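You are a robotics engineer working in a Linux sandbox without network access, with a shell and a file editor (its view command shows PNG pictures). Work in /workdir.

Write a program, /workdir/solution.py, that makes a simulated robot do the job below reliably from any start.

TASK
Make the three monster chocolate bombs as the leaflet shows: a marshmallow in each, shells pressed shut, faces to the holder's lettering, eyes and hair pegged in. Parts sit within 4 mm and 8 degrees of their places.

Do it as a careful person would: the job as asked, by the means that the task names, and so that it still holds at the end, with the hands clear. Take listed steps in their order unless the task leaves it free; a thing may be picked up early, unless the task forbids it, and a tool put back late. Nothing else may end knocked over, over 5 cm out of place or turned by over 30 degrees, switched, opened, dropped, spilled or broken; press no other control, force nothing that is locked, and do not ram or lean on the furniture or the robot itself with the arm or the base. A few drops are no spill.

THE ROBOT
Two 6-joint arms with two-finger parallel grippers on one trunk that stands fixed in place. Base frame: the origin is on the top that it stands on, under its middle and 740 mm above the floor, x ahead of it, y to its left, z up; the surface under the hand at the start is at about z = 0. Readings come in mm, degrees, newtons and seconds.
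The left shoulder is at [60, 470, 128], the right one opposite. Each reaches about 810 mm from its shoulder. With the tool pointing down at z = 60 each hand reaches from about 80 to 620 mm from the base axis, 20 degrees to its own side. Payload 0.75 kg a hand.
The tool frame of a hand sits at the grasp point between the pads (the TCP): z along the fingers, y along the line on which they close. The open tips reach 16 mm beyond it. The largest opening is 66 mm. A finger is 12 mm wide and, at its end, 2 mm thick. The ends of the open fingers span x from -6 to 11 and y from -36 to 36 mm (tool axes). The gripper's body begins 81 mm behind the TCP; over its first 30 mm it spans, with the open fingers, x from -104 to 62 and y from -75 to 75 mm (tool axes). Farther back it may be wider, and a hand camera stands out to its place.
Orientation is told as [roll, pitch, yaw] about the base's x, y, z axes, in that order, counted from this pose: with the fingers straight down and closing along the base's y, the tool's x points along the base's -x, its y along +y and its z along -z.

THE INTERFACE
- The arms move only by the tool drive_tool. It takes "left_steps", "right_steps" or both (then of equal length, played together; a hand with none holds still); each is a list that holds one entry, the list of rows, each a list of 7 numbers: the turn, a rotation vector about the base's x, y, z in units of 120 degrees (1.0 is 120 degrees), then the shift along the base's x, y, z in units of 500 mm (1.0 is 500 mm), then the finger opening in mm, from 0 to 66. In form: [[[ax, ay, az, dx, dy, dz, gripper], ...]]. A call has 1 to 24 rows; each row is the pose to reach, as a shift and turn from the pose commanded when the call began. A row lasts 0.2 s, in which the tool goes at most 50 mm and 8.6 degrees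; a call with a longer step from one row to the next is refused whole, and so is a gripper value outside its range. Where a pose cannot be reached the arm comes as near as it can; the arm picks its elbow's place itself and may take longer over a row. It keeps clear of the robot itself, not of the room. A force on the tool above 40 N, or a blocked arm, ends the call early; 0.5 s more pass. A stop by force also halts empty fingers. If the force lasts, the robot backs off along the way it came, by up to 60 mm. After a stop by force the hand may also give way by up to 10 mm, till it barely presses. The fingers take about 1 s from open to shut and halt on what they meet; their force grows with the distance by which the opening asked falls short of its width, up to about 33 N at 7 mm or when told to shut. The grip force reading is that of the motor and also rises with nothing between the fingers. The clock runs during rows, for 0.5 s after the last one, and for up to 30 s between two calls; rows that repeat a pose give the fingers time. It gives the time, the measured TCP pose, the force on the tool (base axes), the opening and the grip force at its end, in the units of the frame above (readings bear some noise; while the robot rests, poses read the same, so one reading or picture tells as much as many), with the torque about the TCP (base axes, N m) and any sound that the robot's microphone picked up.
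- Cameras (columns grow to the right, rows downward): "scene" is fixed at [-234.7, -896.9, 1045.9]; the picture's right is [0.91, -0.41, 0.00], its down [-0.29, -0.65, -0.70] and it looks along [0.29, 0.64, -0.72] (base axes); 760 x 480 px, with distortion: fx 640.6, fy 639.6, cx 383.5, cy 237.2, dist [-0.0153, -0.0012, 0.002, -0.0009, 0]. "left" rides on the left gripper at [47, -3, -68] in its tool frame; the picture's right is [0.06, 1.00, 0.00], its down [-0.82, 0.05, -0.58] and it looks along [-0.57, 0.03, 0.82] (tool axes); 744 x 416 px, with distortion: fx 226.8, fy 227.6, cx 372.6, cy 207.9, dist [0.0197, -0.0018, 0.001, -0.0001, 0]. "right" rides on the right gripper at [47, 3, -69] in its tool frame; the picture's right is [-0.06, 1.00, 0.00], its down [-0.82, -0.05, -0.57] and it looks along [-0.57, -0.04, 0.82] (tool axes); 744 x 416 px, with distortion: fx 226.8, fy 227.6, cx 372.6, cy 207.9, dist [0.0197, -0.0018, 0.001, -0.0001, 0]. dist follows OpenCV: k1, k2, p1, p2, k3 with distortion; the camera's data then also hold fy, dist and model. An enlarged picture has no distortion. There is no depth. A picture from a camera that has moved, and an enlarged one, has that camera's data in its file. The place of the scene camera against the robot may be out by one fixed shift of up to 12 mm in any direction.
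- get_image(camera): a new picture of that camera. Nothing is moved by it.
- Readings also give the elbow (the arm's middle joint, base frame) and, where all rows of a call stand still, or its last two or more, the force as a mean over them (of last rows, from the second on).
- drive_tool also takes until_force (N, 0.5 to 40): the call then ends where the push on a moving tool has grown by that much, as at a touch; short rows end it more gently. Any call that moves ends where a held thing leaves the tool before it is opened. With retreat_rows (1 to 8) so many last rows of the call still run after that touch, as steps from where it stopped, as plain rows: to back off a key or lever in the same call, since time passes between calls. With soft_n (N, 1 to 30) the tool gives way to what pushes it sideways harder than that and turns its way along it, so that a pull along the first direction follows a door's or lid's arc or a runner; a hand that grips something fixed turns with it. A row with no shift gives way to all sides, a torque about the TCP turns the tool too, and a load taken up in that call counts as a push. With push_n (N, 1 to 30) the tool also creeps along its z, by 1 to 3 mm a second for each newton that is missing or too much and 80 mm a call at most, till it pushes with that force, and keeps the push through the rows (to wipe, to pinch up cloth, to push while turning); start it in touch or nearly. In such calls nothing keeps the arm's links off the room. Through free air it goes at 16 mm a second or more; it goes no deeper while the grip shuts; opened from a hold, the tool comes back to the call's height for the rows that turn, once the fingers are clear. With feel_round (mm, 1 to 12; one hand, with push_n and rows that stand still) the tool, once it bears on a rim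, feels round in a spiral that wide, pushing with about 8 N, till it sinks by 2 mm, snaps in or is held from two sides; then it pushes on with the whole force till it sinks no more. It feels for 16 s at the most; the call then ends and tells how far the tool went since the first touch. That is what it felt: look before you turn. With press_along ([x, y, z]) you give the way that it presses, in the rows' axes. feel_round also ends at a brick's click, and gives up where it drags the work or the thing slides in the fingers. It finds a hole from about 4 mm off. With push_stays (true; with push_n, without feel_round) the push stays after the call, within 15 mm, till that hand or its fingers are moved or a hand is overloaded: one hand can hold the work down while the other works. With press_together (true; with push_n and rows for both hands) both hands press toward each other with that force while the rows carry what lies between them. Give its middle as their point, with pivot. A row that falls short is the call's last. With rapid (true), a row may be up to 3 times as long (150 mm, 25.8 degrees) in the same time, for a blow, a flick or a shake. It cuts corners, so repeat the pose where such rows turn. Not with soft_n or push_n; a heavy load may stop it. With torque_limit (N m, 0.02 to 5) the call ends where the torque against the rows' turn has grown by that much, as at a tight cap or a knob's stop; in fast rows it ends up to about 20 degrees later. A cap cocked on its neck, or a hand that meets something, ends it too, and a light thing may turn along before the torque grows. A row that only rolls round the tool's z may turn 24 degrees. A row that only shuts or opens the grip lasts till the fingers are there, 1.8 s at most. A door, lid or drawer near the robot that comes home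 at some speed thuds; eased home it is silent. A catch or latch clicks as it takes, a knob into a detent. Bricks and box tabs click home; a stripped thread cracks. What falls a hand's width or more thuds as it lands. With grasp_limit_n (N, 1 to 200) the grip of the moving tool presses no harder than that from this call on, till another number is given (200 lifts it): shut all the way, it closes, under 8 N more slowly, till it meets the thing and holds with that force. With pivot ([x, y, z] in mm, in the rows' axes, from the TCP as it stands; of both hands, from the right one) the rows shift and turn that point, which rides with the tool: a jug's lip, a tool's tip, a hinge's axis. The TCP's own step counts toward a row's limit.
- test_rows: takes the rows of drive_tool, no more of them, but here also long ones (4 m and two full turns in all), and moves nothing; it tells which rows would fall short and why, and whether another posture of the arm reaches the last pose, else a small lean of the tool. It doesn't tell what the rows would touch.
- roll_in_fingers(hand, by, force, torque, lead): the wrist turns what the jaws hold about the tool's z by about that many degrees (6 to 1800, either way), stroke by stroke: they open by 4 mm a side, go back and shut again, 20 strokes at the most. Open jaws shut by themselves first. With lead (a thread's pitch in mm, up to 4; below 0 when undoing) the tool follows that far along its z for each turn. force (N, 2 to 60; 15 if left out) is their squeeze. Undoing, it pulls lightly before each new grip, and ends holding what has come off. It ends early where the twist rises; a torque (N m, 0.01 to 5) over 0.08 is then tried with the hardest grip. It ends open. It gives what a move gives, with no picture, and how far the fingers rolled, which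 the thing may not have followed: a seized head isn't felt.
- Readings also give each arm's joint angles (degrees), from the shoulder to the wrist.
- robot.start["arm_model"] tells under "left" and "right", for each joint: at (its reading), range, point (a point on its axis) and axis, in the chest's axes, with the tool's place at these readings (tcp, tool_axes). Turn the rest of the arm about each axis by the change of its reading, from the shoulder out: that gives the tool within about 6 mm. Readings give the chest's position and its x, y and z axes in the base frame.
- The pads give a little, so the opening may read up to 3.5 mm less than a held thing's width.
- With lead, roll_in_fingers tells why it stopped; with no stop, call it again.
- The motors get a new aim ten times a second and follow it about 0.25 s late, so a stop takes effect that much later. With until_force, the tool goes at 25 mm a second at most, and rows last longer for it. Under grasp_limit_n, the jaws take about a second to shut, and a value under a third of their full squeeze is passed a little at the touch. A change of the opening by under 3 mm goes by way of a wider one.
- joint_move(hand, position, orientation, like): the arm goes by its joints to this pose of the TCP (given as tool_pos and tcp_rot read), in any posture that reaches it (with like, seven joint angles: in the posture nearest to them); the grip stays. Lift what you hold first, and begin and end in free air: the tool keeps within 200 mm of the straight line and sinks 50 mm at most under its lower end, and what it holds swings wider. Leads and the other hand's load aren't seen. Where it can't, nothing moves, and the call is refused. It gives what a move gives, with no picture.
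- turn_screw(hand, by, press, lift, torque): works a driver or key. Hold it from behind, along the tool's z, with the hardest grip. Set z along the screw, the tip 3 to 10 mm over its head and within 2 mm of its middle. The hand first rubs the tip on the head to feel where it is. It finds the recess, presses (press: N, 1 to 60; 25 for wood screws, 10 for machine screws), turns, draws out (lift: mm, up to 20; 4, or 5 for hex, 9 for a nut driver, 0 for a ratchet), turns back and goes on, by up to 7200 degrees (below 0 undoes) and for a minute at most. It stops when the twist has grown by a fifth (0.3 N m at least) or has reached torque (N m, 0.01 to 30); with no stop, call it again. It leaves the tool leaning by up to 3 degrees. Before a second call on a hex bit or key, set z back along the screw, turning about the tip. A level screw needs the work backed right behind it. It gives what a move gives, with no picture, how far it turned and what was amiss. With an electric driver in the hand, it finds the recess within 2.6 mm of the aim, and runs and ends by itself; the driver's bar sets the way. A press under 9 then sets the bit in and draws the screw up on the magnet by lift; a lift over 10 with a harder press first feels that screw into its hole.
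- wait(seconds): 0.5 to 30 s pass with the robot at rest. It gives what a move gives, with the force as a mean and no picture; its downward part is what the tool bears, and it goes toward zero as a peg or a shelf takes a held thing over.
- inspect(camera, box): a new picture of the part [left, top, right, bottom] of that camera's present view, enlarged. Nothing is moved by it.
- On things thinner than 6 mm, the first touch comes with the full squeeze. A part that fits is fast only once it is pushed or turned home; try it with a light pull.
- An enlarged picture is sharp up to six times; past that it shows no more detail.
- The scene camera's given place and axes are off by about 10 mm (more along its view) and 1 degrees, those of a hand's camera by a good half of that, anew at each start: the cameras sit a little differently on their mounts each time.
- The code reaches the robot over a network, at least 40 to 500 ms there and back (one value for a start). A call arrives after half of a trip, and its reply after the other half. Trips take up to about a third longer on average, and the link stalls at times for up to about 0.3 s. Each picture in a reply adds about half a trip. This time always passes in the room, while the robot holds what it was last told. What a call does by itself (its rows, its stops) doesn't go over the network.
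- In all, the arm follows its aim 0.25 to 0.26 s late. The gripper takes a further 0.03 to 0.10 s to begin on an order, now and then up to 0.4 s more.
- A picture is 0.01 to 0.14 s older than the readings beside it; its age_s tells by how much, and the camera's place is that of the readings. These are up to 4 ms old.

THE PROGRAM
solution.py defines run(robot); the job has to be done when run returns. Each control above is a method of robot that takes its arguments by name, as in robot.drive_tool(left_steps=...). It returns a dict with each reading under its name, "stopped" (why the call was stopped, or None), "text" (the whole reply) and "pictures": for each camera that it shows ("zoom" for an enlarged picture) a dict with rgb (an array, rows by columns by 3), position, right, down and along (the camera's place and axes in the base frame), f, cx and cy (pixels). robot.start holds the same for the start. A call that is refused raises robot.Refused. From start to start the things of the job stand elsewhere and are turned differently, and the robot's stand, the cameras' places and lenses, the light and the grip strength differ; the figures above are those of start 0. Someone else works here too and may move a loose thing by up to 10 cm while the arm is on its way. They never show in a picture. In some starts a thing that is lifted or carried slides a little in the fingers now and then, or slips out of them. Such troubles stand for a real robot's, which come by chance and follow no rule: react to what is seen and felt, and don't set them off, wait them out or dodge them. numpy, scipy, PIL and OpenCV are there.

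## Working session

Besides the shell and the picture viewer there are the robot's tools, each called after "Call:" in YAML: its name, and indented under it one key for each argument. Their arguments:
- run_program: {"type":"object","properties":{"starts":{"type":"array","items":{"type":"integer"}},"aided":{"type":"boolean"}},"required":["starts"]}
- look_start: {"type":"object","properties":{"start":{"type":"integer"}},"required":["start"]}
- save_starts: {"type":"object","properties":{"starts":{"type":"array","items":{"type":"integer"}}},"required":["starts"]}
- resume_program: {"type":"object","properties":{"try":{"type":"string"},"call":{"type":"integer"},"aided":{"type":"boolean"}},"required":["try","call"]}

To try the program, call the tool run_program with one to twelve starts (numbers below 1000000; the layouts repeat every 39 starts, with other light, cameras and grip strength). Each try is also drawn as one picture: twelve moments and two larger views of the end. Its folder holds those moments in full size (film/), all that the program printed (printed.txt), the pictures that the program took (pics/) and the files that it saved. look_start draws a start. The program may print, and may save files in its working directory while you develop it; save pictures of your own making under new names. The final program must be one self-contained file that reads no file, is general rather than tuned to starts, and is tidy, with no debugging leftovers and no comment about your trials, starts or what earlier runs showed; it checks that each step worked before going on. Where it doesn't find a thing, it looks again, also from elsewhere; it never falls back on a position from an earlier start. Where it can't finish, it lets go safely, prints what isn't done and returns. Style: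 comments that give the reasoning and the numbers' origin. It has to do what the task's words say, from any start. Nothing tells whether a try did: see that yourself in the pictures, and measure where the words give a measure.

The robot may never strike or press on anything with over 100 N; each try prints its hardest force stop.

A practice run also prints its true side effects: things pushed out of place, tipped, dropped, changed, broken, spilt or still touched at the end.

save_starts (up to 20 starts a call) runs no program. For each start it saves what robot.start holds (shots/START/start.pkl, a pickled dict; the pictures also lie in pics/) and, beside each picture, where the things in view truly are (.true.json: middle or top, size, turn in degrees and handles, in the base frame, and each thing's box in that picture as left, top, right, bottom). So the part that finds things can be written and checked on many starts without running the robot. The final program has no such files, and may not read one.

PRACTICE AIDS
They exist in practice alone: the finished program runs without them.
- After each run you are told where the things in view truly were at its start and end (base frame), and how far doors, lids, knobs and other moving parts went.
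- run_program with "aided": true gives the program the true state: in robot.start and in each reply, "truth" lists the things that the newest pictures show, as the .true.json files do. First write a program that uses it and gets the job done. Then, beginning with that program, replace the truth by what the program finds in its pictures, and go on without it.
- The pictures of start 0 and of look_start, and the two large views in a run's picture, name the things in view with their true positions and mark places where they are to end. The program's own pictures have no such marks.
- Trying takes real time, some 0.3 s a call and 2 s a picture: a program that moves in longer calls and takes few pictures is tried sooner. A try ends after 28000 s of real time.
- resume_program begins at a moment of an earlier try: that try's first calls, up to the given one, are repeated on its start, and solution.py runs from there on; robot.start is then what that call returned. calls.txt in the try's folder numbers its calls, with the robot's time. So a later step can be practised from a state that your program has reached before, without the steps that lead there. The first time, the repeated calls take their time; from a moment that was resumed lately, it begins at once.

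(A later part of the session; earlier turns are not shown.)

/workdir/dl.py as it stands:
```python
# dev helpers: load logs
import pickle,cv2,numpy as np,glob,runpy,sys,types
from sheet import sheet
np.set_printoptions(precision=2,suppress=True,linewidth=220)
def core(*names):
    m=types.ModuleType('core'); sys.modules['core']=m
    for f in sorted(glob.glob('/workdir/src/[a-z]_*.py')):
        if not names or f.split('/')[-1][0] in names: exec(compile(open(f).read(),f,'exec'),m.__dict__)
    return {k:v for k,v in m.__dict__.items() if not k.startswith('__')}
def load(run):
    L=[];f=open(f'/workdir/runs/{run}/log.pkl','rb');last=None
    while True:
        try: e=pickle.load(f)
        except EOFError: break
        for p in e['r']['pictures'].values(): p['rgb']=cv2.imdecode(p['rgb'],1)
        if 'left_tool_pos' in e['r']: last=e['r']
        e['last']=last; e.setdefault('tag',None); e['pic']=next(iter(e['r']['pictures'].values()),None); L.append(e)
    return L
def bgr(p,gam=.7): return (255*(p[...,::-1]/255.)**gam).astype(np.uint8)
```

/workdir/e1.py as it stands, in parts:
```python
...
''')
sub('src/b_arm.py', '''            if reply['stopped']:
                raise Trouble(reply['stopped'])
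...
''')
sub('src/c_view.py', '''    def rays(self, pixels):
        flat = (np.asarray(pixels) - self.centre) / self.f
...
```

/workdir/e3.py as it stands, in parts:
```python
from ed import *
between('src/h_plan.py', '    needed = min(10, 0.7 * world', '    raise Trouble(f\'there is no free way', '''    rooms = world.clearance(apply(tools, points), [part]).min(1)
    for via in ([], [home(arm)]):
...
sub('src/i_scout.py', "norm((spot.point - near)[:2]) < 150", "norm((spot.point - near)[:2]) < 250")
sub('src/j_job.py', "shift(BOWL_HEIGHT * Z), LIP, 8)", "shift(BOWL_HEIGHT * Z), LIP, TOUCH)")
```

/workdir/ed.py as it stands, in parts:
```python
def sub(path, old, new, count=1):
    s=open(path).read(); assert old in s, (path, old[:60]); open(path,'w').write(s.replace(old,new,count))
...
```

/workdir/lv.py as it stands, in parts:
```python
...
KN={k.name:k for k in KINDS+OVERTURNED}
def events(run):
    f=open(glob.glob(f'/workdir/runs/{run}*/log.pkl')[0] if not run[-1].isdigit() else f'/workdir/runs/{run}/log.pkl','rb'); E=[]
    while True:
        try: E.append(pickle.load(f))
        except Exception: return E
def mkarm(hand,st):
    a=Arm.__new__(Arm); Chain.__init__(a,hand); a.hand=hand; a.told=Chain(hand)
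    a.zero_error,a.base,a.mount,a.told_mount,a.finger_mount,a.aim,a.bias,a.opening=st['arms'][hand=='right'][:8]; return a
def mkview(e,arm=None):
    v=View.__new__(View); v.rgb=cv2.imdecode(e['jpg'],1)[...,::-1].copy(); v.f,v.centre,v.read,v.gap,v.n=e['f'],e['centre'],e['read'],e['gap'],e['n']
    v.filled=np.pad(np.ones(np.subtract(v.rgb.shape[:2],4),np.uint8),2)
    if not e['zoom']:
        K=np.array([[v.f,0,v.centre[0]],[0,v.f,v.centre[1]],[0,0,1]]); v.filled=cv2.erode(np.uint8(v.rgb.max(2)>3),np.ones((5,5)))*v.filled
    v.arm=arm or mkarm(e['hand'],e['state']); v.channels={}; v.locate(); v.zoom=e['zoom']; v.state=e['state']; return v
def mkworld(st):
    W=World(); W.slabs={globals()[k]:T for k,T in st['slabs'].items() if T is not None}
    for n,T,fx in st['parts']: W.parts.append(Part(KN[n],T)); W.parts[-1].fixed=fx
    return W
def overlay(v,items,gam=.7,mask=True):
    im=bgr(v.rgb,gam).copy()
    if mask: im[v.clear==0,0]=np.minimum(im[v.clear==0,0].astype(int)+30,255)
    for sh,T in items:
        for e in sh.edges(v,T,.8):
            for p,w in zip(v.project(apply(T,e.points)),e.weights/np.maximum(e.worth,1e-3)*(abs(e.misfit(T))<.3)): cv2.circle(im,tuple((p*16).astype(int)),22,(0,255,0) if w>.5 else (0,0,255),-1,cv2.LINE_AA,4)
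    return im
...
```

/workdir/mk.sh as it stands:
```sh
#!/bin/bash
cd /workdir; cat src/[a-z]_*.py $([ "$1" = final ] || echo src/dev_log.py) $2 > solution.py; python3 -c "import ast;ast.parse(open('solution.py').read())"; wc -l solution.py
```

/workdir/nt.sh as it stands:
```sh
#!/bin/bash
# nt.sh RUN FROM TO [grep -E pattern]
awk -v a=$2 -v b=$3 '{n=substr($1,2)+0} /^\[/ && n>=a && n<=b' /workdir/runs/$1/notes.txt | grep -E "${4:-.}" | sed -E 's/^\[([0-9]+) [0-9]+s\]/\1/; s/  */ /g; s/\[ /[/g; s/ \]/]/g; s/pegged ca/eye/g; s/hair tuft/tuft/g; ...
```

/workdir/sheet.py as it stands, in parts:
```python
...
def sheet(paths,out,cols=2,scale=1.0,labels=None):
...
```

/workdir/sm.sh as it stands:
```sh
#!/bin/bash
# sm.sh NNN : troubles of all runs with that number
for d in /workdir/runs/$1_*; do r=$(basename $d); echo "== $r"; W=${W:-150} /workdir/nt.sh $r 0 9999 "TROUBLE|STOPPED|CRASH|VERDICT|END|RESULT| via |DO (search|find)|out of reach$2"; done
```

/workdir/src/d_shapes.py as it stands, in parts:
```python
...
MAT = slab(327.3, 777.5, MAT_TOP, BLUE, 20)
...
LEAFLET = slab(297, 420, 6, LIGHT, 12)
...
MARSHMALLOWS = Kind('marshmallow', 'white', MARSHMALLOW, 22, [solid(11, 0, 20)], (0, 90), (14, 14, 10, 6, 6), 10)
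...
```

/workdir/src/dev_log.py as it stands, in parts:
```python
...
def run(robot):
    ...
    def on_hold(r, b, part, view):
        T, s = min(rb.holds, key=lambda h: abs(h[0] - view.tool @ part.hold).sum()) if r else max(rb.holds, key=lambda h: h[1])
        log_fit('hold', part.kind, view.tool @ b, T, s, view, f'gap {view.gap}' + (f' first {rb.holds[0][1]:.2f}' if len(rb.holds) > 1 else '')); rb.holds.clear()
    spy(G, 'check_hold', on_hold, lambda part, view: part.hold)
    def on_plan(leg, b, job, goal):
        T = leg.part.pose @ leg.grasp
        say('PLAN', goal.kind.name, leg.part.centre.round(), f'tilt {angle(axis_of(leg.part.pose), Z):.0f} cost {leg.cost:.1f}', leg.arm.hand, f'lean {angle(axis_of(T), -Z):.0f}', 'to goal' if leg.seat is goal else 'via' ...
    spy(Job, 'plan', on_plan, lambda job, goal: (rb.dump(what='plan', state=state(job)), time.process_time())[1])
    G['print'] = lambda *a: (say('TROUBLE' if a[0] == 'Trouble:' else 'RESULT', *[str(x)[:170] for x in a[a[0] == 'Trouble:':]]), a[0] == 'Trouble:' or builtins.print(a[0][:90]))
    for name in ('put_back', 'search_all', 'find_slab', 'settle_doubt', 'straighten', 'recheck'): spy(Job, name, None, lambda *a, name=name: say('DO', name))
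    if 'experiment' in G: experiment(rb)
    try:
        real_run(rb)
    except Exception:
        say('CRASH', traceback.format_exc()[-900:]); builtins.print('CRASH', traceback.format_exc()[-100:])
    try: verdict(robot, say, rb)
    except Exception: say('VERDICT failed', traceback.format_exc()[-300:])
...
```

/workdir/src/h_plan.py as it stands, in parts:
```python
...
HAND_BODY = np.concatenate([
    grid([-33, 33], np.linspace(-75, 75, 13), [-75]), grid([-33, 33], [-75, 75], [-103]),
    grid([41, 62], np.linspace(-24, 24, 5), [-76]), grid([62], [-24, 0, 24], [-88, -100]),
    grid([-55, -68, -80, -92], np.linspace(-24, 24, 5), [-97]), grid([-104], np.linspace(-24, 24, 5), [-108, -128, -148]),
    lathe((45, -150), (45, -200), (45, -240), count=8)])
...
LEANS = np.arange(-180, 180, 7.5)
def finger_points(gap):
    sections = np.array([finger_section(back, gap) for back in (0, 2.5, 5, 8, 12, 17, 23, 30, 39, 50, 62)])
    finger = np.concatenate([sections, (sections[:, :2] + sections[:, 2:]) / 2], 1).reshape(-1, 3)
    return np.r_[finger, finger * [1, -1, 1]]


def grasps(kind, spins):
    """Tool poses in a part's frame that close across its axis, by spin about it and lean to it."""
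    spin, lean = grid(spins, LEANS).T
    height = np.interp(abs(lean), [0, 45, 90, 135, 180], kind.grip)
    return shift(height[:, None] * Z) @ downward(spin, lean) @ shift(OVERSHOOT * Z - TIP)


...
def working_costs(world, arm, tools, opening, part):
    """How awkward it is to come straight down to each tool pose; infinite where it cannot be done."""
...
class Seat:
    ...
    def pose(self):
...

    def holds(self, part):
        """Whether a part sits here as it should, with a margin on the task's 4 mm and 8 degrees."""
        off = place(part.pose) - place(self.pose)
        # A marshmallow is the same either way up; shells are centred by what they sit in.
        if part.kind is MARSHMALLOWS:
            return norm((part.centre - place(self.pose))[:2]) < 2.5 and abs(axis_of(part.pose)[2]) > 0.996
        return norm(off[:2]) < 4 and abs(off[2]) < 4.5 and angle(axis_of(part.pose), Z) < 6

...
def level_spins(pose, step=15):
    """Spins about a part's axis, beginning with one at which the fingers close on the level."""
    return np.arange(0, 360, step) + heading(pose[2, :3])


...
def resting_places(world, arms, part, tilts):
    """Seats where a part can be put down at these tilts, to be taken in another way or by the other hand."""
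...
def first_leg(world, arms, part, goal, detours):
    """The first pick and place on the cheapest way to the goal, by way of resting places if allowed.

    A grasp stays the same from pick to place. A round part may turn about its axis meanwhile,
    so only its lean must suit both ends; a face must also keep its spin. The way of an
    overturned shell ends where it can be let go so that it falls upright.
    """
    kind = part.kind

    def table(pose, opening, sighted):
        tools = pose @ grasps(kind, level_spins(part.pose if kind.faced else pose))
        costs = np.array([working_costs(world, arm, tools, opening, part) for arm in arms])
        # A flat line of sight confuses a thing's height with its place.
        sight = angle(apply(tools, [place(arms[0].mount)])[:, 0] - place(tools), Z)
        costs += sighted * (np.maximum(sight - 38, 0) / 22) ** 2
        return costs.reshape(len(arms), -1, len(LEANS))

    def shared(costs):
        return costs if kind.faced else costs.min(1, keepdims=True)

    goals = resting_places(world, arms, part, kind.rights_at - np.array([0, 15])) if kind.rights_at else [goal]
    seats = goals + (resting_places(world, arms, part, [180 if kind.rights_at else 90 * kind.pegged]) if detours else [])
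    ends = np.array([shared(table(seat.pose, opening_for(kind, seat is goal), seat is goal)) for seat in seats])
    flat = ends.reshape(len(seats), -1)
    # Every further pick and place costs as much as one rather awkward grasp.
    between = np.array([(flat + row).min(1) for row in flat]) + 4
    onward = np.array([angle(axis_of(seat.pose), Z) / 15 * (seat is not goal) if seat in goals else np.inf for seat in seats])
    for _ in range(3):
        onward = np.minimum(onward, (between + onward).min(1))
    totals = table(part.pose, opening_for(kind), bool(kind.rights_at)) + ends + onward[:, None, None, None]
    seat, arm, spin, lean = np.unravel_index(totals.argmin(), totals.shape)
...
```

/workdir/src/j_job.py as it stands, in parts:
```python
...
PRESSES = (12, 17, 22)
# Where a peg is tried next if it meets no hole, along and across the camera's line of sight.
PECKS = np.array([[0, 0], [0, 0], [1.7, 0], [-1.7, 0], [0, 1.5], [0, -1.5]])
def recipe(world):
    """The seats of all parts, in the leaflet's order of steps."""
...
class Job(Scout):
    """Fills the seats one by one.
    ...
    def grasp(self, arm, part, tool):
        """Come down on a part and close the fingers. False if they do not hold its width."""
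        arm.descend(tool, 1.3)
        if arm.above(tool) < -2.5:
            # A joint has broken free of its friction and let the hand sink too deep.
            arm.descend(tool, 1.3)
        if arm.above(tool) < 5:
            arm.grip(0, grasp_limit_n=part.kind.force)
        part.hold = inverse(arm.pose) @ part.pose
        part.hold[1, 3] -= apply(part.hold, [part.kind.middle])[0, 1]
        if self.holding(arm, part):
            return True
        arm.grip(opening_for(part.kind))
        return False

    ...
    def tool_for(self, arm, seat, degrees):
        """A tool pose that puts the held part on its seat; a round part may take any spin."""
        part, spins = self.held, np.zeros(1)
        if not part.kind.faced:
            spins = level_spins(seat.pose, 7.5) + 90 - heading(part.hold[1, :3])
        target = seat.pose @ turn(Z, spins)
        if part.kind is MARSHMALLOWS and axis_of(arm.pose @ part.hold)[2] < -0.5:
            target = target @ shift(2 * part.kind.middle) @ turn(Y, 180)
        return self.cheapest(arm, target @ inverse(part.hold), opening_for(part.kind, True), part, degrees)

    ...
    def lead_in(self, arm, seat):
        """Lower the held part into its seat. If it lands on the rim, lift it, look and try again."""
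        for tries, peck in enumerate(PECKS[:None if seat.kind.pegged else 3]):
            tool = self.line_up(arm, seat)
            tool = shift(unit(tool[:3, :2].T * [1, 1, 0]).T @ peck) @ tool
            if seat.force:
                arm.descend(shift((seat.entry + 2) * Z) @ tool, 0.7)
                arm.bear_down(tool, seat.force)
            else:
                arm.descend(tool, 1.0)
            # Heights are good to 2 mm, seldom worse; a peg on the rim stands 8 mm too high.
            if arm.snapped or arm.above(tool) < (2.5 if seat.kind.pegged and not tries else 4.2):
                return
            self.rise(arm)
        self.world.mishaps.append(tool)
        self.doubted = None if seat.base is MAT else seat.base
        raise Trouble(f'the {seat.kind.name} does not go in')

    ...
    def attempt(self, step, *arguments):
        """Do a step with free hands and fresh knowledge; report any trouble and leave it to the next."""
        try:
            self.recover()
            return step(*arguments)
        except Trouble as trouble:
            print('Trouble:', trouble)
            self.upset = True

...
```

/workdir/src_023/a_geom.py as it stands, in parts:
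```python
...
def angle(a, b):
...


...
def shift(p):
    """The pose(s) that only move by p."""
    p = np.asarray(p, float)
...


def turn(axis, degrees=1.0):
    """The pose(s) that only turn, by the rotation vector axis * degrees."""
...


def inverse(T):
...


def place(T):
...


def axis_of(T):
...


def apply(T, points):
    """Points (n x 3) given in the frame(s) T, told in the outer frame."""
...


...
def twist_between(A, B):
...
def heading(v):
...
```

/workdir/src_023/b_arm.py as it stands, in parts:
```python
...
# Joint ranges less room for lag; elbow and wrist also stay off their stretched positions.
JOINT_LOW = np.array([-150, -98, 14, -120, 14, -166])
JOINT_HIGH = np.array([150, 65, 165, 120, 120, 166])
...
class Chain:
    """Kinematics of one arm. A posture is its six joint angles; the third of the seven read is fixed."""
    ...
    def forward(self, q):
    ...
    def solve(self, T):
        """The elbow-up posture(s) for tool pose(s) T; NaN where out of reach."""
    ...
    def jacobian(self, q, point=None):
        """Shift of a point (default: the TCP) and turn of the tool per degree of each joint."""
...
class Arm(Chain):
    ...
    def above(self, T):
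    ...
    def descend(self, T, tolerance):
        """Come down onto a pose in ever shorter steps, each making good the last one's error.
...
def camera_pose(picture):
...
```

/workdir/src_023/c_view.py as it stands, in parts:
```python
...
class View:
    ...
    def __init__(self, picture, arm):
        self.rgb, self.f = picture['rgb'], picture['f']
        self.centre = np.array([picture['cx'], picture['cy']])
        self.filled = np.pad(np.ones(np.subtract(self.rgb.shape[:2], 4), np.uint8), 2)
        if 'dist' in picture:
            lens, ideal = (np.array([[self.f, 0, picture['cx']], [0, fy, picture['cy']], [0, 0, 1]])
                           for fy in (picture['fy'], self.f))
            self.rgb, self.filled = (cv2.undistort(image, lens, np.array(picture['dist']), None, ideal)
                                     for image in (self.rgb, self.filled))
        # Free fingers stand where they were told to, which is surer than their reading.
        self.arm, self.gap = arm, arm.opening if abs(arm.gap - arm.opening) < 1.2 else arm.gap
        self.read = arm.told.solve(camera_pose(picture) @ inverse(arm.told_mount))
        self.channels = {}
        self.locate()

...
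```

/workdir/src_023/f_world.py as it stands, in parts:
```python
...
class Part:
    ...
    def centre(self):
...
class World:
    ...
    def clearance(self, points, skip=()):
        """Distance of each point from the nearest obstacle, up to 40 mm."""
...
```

```bash
cd /workdir; ./sm.sh 026; tail -25 runs/026_start7/notes.txt | cut -c1-220
```

```text
== 026_start1
238 TROUBLE the gF is not in the fingers as it was
711 RESULT All threeBmbs are made.
711 VERDICT off (87.9, 'marsh') tilt 0 yaws [3, -2, 1] unseen 0 troubles 1
711 END 1636s real, 66s cpu
== 026_start12
211 PLAN mm [160 -275 10] tilt 91 cost 7.4 right lean 39 via [424.8 -343.7 12] tilt 0.0@0 yaw 0 0.7s
470 PLAN eye [240 -157 20] tilt 180 cost 13.3 right lean 45 via [220.8 126.1 19.4] tilt 90.0@45 yaw 45 1.4s
615 RESULT All threeBmbs are made.
615 VERDICT off (3.6, 'marsh') tilt 0 yaws [2, -1, 1] unseen 0 troubles 0
615 END 1319s real, 59s cpu
== 026_start14
226 TROUBLE the mm cannot be taken as it seems to lie
231 TROUBLE the mm cannot be taken as it seems to lie
234 TROUBLE the mm cannot be taken as it seems to lie
237 TROUBLE the mm cannot be taken as it seems to lie
240 TROUBLE the mm cannot be taken as it seems to lie
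243 TROUBLE the mm cannot be taken as it seems to lie
246 TROUBLE the mm cannot be taken as it seems to lie
249 TROUBLE the mm cannot be taken as it seems to lie
252 TROUBLE the mm cannot be taken as it seems to lie
255 TROUBLE the mm cannot be taken as it seems to lie
255 CRASH elf.recover()
255 VERDICT off (301.2, 'tuft') tilt 90 yaws [-72, -50, -40] unseen 0 troubles 10
255 END 502s real, 39s cpu
== 026_start16
454 PLAN eye [97 -10 10] tilt 122 cost 7.9 left lean 17 via [419 353.3 19.4] tilt 90.0@45 yaw 45 1.8s
496 PLAN eye [372 -241 21] tilt 180 cost 13.7 right lean 45 via [426.7 -332.2 19.4] tilt 90.0@-90 yaw -90 1.3s
636 RESULT All threeBmbs are made.
636 VERDICT off (86.0, 'marsh') tilt 0 yaws [-2, 1, 0] unseen 0 troubles 0
636 END 1276s real, 68s cpu
== 026_start5
652 RESULT All threeBmbs are made.
652 VERDICT off (2.7, 'eye') tilt 0 yaws [0, -1, 2] unseen 0 troubles 0
652 END 1338s real, 63s cpu
== 026_start7
201 TROUBLE the mm did not stay as it was put
503 CRASH ~~~~~~~~~~~~~~~~^^^^^^
503 VERDICT off (173.6, 'tuft') tilt 1 yaws [-2, 34, -80] unseen 0 troubles 1
503 END 1124s real, 61s cpu
[481 905s]    base purple face  0.83 ok  moved [ 0.4 -0.1 -1.9 -0.3  0.4  0.1] [310.2 110.2  48.2] tilt 0.5@37 yaw -91
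[484 910s]    descend 3 miss [-0.6  0.1 -0.1] rot 0.2 F [-1. -0.  1.]
[489 919s]    bear 6.0 miss [0.4 0.8 0.9] gap 13.6 0>-2.0/2 0>-0.7/2 0>-0.2/6 3>-0.4/8 0>0.2/6 
[492 923s]       truth pegged ca[297. 103.  78.] t0 y-35.0; purple bo[307. 107.  38.] t0 y6.0; large mar[307. 106.  45.] t0 y-27.0; pegged ca[316. 102.  78.] t0 y-100.0;
[492 923s]    covered eye True
[492 923s] PLAN hair tuft [ 304. -308.   24.] tilt 0 cost 0.9 right lean 7 to goal [138.5 110.7  69.4] tilt 0.4@134 yaw -87 2.2s
[496 936s]       truth hair tuft[ 297. -312.   24.] t0 y76.0;
[496 936s]    follow hair tuft 0.67 ok  moved [ 0.1  0.5 -1.1  0.   0.   0. ] [ 303.7 -307.7   11.5] tilt 0.2@119 yaw 0
[499 942s]    descend 3 miss [0.3 0.2 0.5] rot 0.6 F [ 0. -0.  2.]
[500 944s]    grip 13.6
[503 951s]       truth green bot[134.  93.  38.] t0 y121.0; large mar[133.  94.  45.] t0 y-62.0; pegged ca[143.  90.  78.] t0 y-103.0; hair tuft[134. 116. 119.] t1 y77.0; pegged ca[125.  88.  78.] t0 y87.0;
[503 951s] CRASH  ~~~~~~~~~~~~~~~~^^^^^^
  File "solution.py", line 72, in rotation_between
    return Rotation.from_matrix(B[..., :3, :3] @ np.swapaxes(A[..., :3, :3], -1, -2)).as_rotvec(degrees=True)
           ~~~~~~~~~~~~~~~~~~~~^^^^^^^^^^^^^^^^^^^^^^^^^^^^^^^^^^^^^^^^^^^^^^^^^^^^^^
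  File "scipy/spatial/transform/_rotation.pyx", line 1159, in scipy.spatial.transform._rotation.Rotation.from_matrix
    u, s, vh = gufunc(a, signature=signature)
               ~~~~~~^^^^^^^^^^^^^^^^^^^^^^^^
    raise LinAlgError("SVD did not converge")
numpy.linalg.LinAlgError: SVD did not converge

[503 951s] VERDICT off (173.6, 'tuft') tilt 1 yaws [-2, 34, -80] unseen 0 troubles 1
[503 951s] END 1124s real, 61s cpu
```

```bash
cd /workdir; W=190 ./nt.sh 026_start1 228 262 'PLAN|TROUBLE|STOP|hold|follow|grip|descend|base| id'; W=190 ./nt.sh 026_start7 186 215 'PLAN|TROUBLE|STOP|hold|follow|grip|descend|base| id|truth|->';  W=190 ./nt.sh 026_start14 226 232; cat > t51.py <<'E'
from lv import *
ims=[];lab=[]
for run,ns in (('026_start14',(230,)),('026_start1',(238,)),('026_start7',(195,201))):
    E=events(run)
    for e in E:
        if e['what']=='view' and e['n'] in ns:
            it=[(KN[x['kind']].shape if x['kind'] in KN else globals()[x['kind']],x['pose']) for x in E if x.get('view')==e['n']]+[(KN[x['result'][0][1]].shape,x['result'][0][2]) for x in E if x['what']=='identify' and x['views'][-1]==e['n'] and x['result']]
            ims.append(overlay(mkview(e),it)); lab.append(f"{run[9:]} {e['n']}")
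sheet(ims,'v/s1.png',2,.9,lab)
E
python3 t51.py
```

```text
230 follow gF 0.75 ok moved [-0.8 0 0.9 1.2 -0.2 0.5] [421 381.2 18.2] tilt 2.1@-120 yaw 103
233 descend 3 miss [0.4 0.7 -0.1] rot 0.2 F [2 -1 1]
234 grip 53.6
238 hold gF 0.5 BAD gap 52 first 0.46 moved [-0.7 -1.4 -8 10.7 -2.5 2.4] [227.7 -26.7 76] tilt 10.9@-105 yaw -69
238 TROUBLE the gF is not in the fingers as it was
239 grip 52.0
245 descend 3 miss [0 -0.7 -9] rot 0.2 F [-1 -0 3] 0>-0.1/3
249 id g [421 381 26] 1 gF/3:0.77 gF^/170:0.25 gF^/153:0.20
249 PLAN gF [421 384 29] tilt 3 cost 0.4 left lean 5 to goal [242.4 -2.7 49.4] tilt 0.1@-137 yaw -72 0.2s
252 follow gF 0.88 ok moved [-0.2 -1.3 0.8 -1.7 1.7 0.1] [421.4 383.5 17.9] tilt 0.5@-54 yaw 97
255 descend 3 miss [0.5 -0.1 0.7] rot 0.3 F [-1 -0 2]
256 grip 52.9
260 hold gF 0.76 ok gap 52.9 moved [-0.4 -1.1 0.2 0 0.1 0.6] [249.9 16 82.9] tilt 0.3@-5 yaw -71
260 base gB 0.93 ok moved [-0.2 -0.1 0.5 -0 0 -0] [242.3 -2.8 26.8] tilt 0.0@58 yaw -72
187 truth mm[434 -89 22] t0 y-126;
187 follow mm 1 ok moved [-0.5 1.6 0.7 -0 -0.2 -0] [439 -83.9 12.8] tilt 0.2@-163 yaw -5
190 descend 3 miss [0.5 -0.2 1] rot 0.4 F [0 1 2]
191 grip 20.9
194 truth gB[137 94 38] t0 y122; mm[109 92 73] t0 y-60;
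194 hold mm 0.84 ok gap 20.9 moved [0.7 -0.4 -1.8 -0.5 2.1 -0.1] [112.1 94.7 61.8] tilt 1.9@-8 yaw 60
194 base gB 0.93 ok moved [-0.2 0.5 0.3 0 -0 -0] [140.1 97 26.6] tilt 0.1@-147 yaw -85
198 descend 4 miss [0.1 -0.4 -0.9] rot 0.2 F [-1 2 2]
201 truth gB[137 94 38] t0 y122; mm[136 95 45] t0 y-62;
201 follow mm 0.46 BAD moved [-2.8 1 1.1 0.1 2.2 0] [137.3 98.1 36.7] tilt 2.1@-3 yaw -85
201 TROUBLE the mm did not stay as it was put
204 truth gB[137 94 38] t0 y122; mm[136 95 45] t0 y-62;
204 id white [140 97 45] 1 mm/0:0.91 mm/89:0.49 eye/91:0.36
204 -> mm [139.8 97.9 45.4] tilt 0.1@171 yaw -4
204 PLAN mm [432 -244 22] tilt 0 cost 0.3 right lean 15 to goal [225.1 103.6 35.3] tilt 0.0@0 yaw -85 0.7s
207 truth mm[426 -250 22] t0 y-54;
207 follow mm 0.95 ok moved [0.8 -0.9 0.3 0.1 0.2 -0] [432.8 -245 12.3] tilt 0.1@-22 yaw -1
210 descend 3 miss [-0.2 -0.2 -0.4] rot 0.7 F [1 1 2]
211 grip 21.1
214 truth oB[221 100 38] t0 y-178; mm[241 73 74] t1 y-78;
214 hold mm 0.95 ok gap 21.1 moved [0 0.7 0.7 -0.7 0.3 -0.4] [245.2 77.2 65] tilt 0.2@16 yaw -25
214 base oB 0.79 ok moved [0.1 0.1 1.1 0.1 -0 0] [225.2 103.7 27.4] tilt 0.1@-104 yaw -85
226 truth oB[290 7 38] t0 y-170; mm[289 5 45] t0 y-115;
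226 follow mm 0.99 ok moved [-0.9 -2 0.3 0.2 -0.3 0] [290.4 8.2 36.6] tilt 0.4@-180 yaw -180
226 base oB 0.83 ok moved [0.1 -0 0.6 -0 0.2 0] [291.4 10.1 26.9] tilt 0.2@5 yaw -180
226 TROUBLE the mm cannot be taken as it seems to lie
229 truth mm[490 -262 11] t90 y-89;
229 id white [493 -257 9] 1 mm/99:0.40 mm/0:0.32 eye/96:0.31
231 truth mm[490 -262 11] t90 y-89;
231 id white [493 -257 9] 2 mm/90:0.82 eye/122:0.40 mm/0:0.34
231 -> mm [493.3 -257.4 11.2] tilt 89.7@3 yaw 79
231 TROUBLE the mm cannot be taken as it seems to lie
```

View /workdir/v/s1.png

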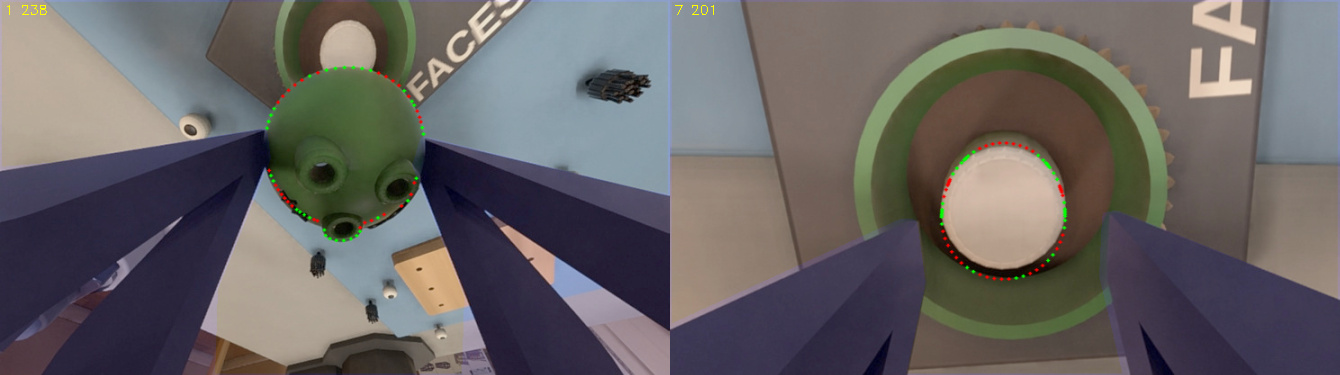

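```bash
cd /workdir; cat > t52.py <<'E'
from lv import *
E=events('026_start14'); st=[e for e in E if e['what']=='plan'][-1]['state']; W=mkworld(st); arms=[mkarm(h,st) for h in ('left','right')]
print(apply(W.slabs[LEAFLET],LEAFLET.points).round()); print(place(W.slabs[MAT]))
p=[p for p in W.parts if p.kind is MARSHMALLOWS and p.centre[0]>480][0]
tools=p.pose@grasps(p.kind,level_spins(p.pose)); arm=arms[1]
c=working_costs(W,arm,tools,32,p); lean=angle(axis_of(tools),-Z)
for k in np.flatnonzero((lean<56)&(abs(tools[:,2,1])<.21)):
    print(round(lean[k]),axis_of(tools[k]).round(2),tools[k,:3,0].round(1),'cost',c[k].round(1),'q',arm.solve(tools[k]).round(),'body',W.clearance(apply(tools[k],HAND_BODY),[p]).min().round(1),'fing',W.clearance(apply(tools[k],finger_points(32)),[p]).min().round(1))
E
python3 t52.py | cut -c1-170
```

```text
[[ 487. -198.    6.]
 [ 487. -198.    6.]
 [ 484.  222.    6.]
 [ 484.  222.    6.]
 [ 631. -197.  266.]
 [ 631. -197.  266.]
 [ 628.  223.  266.]
 [ 628.  223.  266.]]
[301.66  11.23  12.  ]
52 [-0.78 -0.05 -0.62] [ 0.6  0.  -0.8] cost inf q [ 20.  nan  nan 163. 128.  -0.] body -2.4 fing 5.4
44 [-0.7  -0.04 -0.72] [ 0.7  0.  -0.7] cost inf q [ 21.  nan  nan 163. 135.  -0.] body 1.5 fing 5.6
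37 [-0.6  -0.04 -0.8 ] [ 0.8  0.  -0.6] cost inf q [  21.   72.   14.   14.  128. -157.] body 17.9 fing 5.8
29 [-0.49 -0.03 -0.87] [ 0.9  0.1 -0.5] cost 3.6 q [  22.   57.   42.   10.  109. -161.] body 8.4 fing 6.1
22 [-0.37 -0.02 -0.93] [ 0.9  0.1 -0.4] cost 2.9 q [  23.   49.   55.    7.   97. -161.] body 10.1 fing 6.5
14 [-0.25 -0.02 -0.97] [ 1.   0.1 -0.2] cost inf q [  24.   42.   66.    5.   85. -161.] body 0.1 fing 7.0
7 [-0.12 -0.01 -0.99] [ 1.   0.1 -0.1] cost 4.6 q [  25.   37.   76.    3.   74. -159.] body 5.1 fing 7.5
1 [ 0.01  0.   -1.  ] [1.  0.1 0. ] cost 0.9 q [  26.   32.   84.   -0.   64. -157.] body 17.7 fing 8.0
8 [ 0.14  0.01 -0.99] [1.  0.1 0.1] cost 0.5 q [  28.   27.   92.   -4.   53. -154.] body 30.0 fing 7.4
16 [ 0.27  0.02 -0.96] [1.  0.1 0.3] cost 0.2 q [  29.   24.  100.  -10.   43. -148.] body 39.9 fing 6.8
23 [ 0.39  0.02 -0.92] [0.9 0.1 0.4] cost 0.3 q [  31.   21.  106.  -19.   33. -139.] body 40.0 fing 6.4
31 [ 0.51  0.03 -0.86] [0.9 0.1 0.5] cost 1.1 q [  33.   20.  112.  -35.   25. -122.] body 31.1 fing 6.0
38 [ 0.62  0.04 -0.79] [0.8 0.  0.6] cost 2.4 q [ 34.  19. 118. -63.  21. -93.] body 13.3 fing 5.6
46 [ 0.71  0.04 -0.7 ] [0.7 0.  0.7] cost inf q [ 36.  19. 122. -95.  23. -60.] body -6.4 fing 3.5
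53 [ 0.8   0.05 -0.6 ] [0.6 0.  0.8] cost inf q [  38.   21.  126. -117.   30.  -37.] body -3.8 fing 0.4
53 [ 0.8   0.05 -0.6 ] [-0.6 -0.  -0.8] cost 6.5 q [  38.   21.  125. -115.   29.  140.] body 5.4 fing 3.3
46 [ 0.71  0.04 -0.7 ] [-0.7 -0.  -0.7] cost 2.3 q [ 36.  19. 121. -92.  22. 117.] body 19.2 fing 5.4
38 [ 0.62  0.04 -0.79] [-0.8 -0.  -0.6] cost 2.1 q [ 34.  19. 116. -60.  21.  83.] body 32.7 fing 5.6
31 [ 0.51  0.03 -0.86] [-0.9 -0.1 -0.5] cost 1.0 q [ 32.  20. 111. -34.  26.  56.] body 40.0 fing 6.0
23 [ 0.39  0.02 -0.92] [-0.9 -0.1 -0.4] cost 0.3 q [ 30.  22. 105. -18.  34.  40.] body 40.0 fing 6.4
16 [ 0.27  0.02 -0.96] [-1.  -0.1 -0.3] cost 0.2 q [29. 25. 98. -9. 44. 31.] body 33.3 fing 6.8
8 [ 0.14  0.01 -0.99] [-1.  -0.1 -0.1] cost 0.0 q [27. 28. 90. -4. 54. 26.] body 24.4 fing 7.4
1 [ 0.01  0.   -1.  ] [-1.  -0.1 -0. ] cost 0.5 q [26. 33. 82. -0. 65. 22.] body 11.6 fing 8.0
7 [-0.12 -0.01 -0.99] [-1.  -0.1  0.1] cost inf q [25. 38. 73.  3. 75. 20.] body -1.4 fing 7.5
14 [-0.25 -0.02 -0.97] [-1.  -0.1  0.2] cost inf q [24. 44. 64.  5. 86. 19.] body 0.6 fing 7.0
22 [-0.37 -0.02 -0.93] [-0.9 -0.1  0.4] cost 0.5 q [23. 51. 52.  7. 98. 19.] body 17.0 fing 6.5
29 [-0.49 -0.03 -0.87] [-0.9 -0.1  0.5] cost 3.9 q [ 22.  59.  38.  10. 111.  20.] body 8.3 fing 6.1
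37 [-0.6  -0.04 -0.8 ] [-0.8 -0.   0.6] cost inf q [ 21.  nan  nan 162. 143. 180.] body 11.0 fing 5.8
44 [-0.7  -0.04 -0.72] [-0.7 -0.   0.7] cost inf q [ 21.  nan  nan 163. 135. 180.] body -0.8 fing 5.6
52 [-0.78 -0.05 -0.62] [-0.6 -0.   0.8] cost inf q [ 20.  nan  nan 163. 128. 180.] body 1.6 fing 5.4
```

```bash
cd /workdir; python3 - <<'E'
from ed import *
sub('src/b_arm.py',"JOINT_LOW = np.array([-150, -98, 14,","JOINT_LOW = np.array([-150, -98, 25,")
sub('src/c_view.py',"""        self.read = arm.told.solve(camera_pose(picture) @ inverse(arm.told_mount))
""","""        # The camera's place tells how the arm has crept since its joints were read.
        creep = twist_between(arm.told.forward(arm.read), camera_pose(picture) @ inverse(arm.told_mount))
        self.read = arm.read + np.linalg.lstsq(arm.told.jacobian(arm.read), creep, rcond=0.005)[0]
""")
f='src/h_plan.py'
sub(f,"""        costs += sighted * (np.maximum(sight - 38, 0) / 22) ** 2
        return costs.reshape(len(arms), -1, len(LEANS))

    def shared(costs):
        return costs if kind.faced else costs.min(1, keepdims=True)
""","""        costs += sighted * (np.maximum(sight - 38, 0) / 22) ** 2
        return costs.reshape(len(arms), -1, len(LEANS))

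    def shared(costs):
        if kind is MARSHMALLOWS:
            costs = np.minimum(costs, np.roll(costs, len(LEANS) // 2, -1))
        return costs if kind.faced else costs.min(1, keepdims=True)
""")
sub(f,"""    so only its lean must suit both ends; a face must also keep its spin. The way of an
    overturned shell ends where it can be let go so that it falls upright.
""","""    so only its lean must suit both ends; a face must also keep its spin, while a marshmallow
    may even swap ends. The way of an overturned shell ends where it can fall upright.
""")
sub(f,"""    seats = goals + (resting_places(world, arms, part, [180 if kind.rights_at else 90 * kind.pegged]) if detours else [])
""","""    steady = [tilt for tilt in kind.rests if tilt in ((90,) if kind.pegged else (0, 90, 180))]
    seats = goals + (resting_places(world, arms, part, steady) if detours else [])
""")
f='src/j_job.py'
sub(f,"""        if part.kind is MARSHMALLOWS and axis_of(arm.pose @ part.hold)[2] < -0.5:
            target = target @ shift(2 * part.kind.middle) @ turn(Y, 180)
""","""        if part.kind is MARSHMALLOWS:
            target = np.r_[target, target @ shift(2 * part.kind.middle) @ turn(turn(Z, heading(part.hold[1, :3]))[:3, 0], 180)]
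""")
sub(f,"""        arm.descend(tool, 1.3)
        if arm.above(tool) < -2.5:""","""        # A face is held by its form only below its rim, so the fingers go nearly to the ground.
        tool = shift(-SINK * part.kind.faced * Z) @ tool
        arm.descend(tool, 1.3)
        if arm.above(tool) < -2.5:""")
sub(f,"""arm.above(tool) < (2.5 if seat.kind.pegged and not tries else 4.2):""","""arm.above(tool) < (2.5 if seat.kind.pegged and not tries else 4.2 + SINK * seat.kind.faced):""")
sub(f,"""# Where a peg is tried next""","""# The fingertips go this much deeper round a face than the planning, which keeps them clear of the ground.
SINK = 2.3
# Where a peg is tried next""")
sub(f,"""        except Trouble as trouble:
            print('Trouble:', trouble)
""","""        except (Trouble, ValueError) as trouble:
            print('Trouble:', trouble)
""")
sub(f,'''        """Do a step with free hands and fresh knowledge; report any trouble and leave it to the next."""''','''        """Do a step with free hands and fresh knowledge; report any trouble and leave it to the next.

        A ValueError comes from a fit that has nothing to go on.
        """''')
sub('src/dev_log.py',"*[str(x)[:170] for x in a[a[0] == 'Trouble:':]])","*[str(x)[:170] + (' CRASH ' + traceback.format_exc()[-700:] if isinstance(x, ValueError) else '') for x in a[a[0] == 'Trouble:':]])")
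E
cat > t53.py <<'E'
from lv import *
import time
# the creep step must agree with the closed-form solution
E=events('026_start7'); 
for e in [e for e in E if e['what']=='view'][::25]:
    c=Chain(e['hand']); r=e['state']['arms'][e['hand']=='right'][9]
    q=r+np.linalg.lstsq(c.jacobian(r),twist_between(c.forward(r),c.forward(e['read'])),rcond=.005)[0]
    print(e['n'],abs(r-e['read']).max().round(3),abs(q-e['read']).max().round(4),np.linalg.svd(c.jacobian(r))[1][[0,-1]])
E=events('026_start14'); st=[e for e in E if e['what']=='plan'][-1]['state']; W=mkworld(st); arms=[mkarm(h,st) for h in ('left','right')]
seats=recipe(W)
for s,i in zip(seats,st['seats']): s.part=None if i is None else W.parts[i]
p=[p for p in W.parts if p.kind is MARSHMALLOWS and p.centre[0]>480][0]
t=time.time(); leg=first_leg(W,arms,p,seats[5],True); print(leg.cost,angle(axis_of(p.pose@leg.grasp),-Z),place(leg.seat.pose),axis_of(leg.seat.pose),time.time()-t)
job=Job.__new__(Job); job.world=W; job.arms=arms; job.held=p; p.hold=inverse(leg.grasp); leg.arm.read=leg.arm.solve(p.pose@leg.grasp)-leg.arm.zero_error
T=job.tool_for(leg.arm,leg.seat,100); print(axis_of(T),axis_of(T@p.hold),apply(T@p.hold,[p.kind.middle]))
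E
python3 t53.py
```

```text
3 0.336 0.0011 [10.12  0.4 ]
54 0.106 0.0005 [11.02  0.24]
109 0.189 0.0011 [10.55  0.48]
204 0.334 0.002 [11.06  0.34]
376 0.278 0.0004 [9.51 0.51]
7.524097061510088 45.75363840818592 [ 428.98 -312.87   12.  ] [0. 0. 1.] 1.455115795135498
[-0.56  0.43 -0.71] [ 0. -0. -1.] [[ 428.98 -312.87   22.  ]]
```

```bash
cd /workdir; ls; wc -l src/*.py; cat mk.sh; cat sm.sh nt.sh; ls runs | tail -20
```

```text
bench13.pkl
body.py
dl.py
e1.py
e2.py
e3.py
ed.py
exp
fake.py
fing.py
hits.pkl
hold.py
hold2.py
hold3.py
kin.py
lib0.py
lib1.py
lv.py
mk.sh
nt.sh
pics
runs
sheet.py
shots
show.py
sm.sh
solution.py
src
src_016
src_019
src_023
st2.py
start0
stats.py
t1.py
t10.py
t11.py
t12.py
t13.py
t14.py
t15.py
t16.py
t17.py
t18.py
t19.py
t2.py
t20.py
t21.py
t22.py
t23.py
t24.py
t25.py
t26.py
t27.py
t28.py
t29.py
t3.py
t30.py
t31.py
t32.py
t33.py
t34.py
t35.py
t36.py
t37.py
t38.py
t39.py
t4.py
t40.py
t41.py
t42.py
t43.py
t44.py
t45.py
t46.py
t47.py
t48.py
t49.py
t5.py
t50.py
t51.py
t52.py
t53.py
t6.py
t7.py
t8.py
t9.py
v
vis0.py
   112 src/a_geom.py
   266 src/b_arm.py
   229 src/c_view.py
   173 src/d_shapes.py
   121 src/dev_log.py
   148 src/e_calib.py
    66 src/f_world.py
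   200 src/g_find.py
   211 src/h_plan.py
   213 src/i_scout.py
   440 src/j_job.py
  2179 total
#!/bin/bash
cd /workdir; cat src/[a-z]_*.py $([ "$1" = final ] || echo src/dev_log.py) $2 > solution.py; python3 -c "import ast;ast.parse(open('solution.py').read())"; wc -l solution.py
#!/bin/bash
# sm.sh NNN : troubles of all runs with that number
for d in /workdir/runs/$1_*; do r=$(basename $d); echo "== $r"; W=${W:-150} /workdir/nt.sh $r 0 9999 "TROUBLE|STOPPED|CRASH|VERDICT|END|RESULT| via |DO (search|find)|out of reach$2"; done
#!/bin/bash
# nt.sh RUN FROM TO [grep -E pattern]
awk -v a=$2 -v b=$3 '{n=substr($1,2)+0} /^\[/ && n>=a && n<=b' /workdir/runs/$1/notes.txt | grep -E "${4:-.}" | sed -E 's/^\[([0-9]+) [0-9]+s\]/\1/; s/  */ /g; s/\[ /[/g; s/ \]/]/g; s/pegged ca/eye/g; s/hair tuft/tuft/g; s/large mar|marshmallow/mm/g; s/ (bo(t(t(om?)?)?)?)( shell)?/B/g; s/ (fa(c(e( s(h(ell)?)?)?)?)?)/F/g; s/, upside down,/^/g; s/green/g/g; s/orange/o/g; s/purple/p/g; s/check_//; s/\.0([] ;])/\1/g; s/\.([] ])/\1/g' | cut -c1-${W:-200}
021_start6
021_start9
022_start2
022_start3
022_start38
022_start6
023_start13
023_start36
023_start38
023_start6
024_start45
024_start9
025_start21
025_start23
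026_start1
026_start12
026_start14
026_start16
026_start5
026_start7
```

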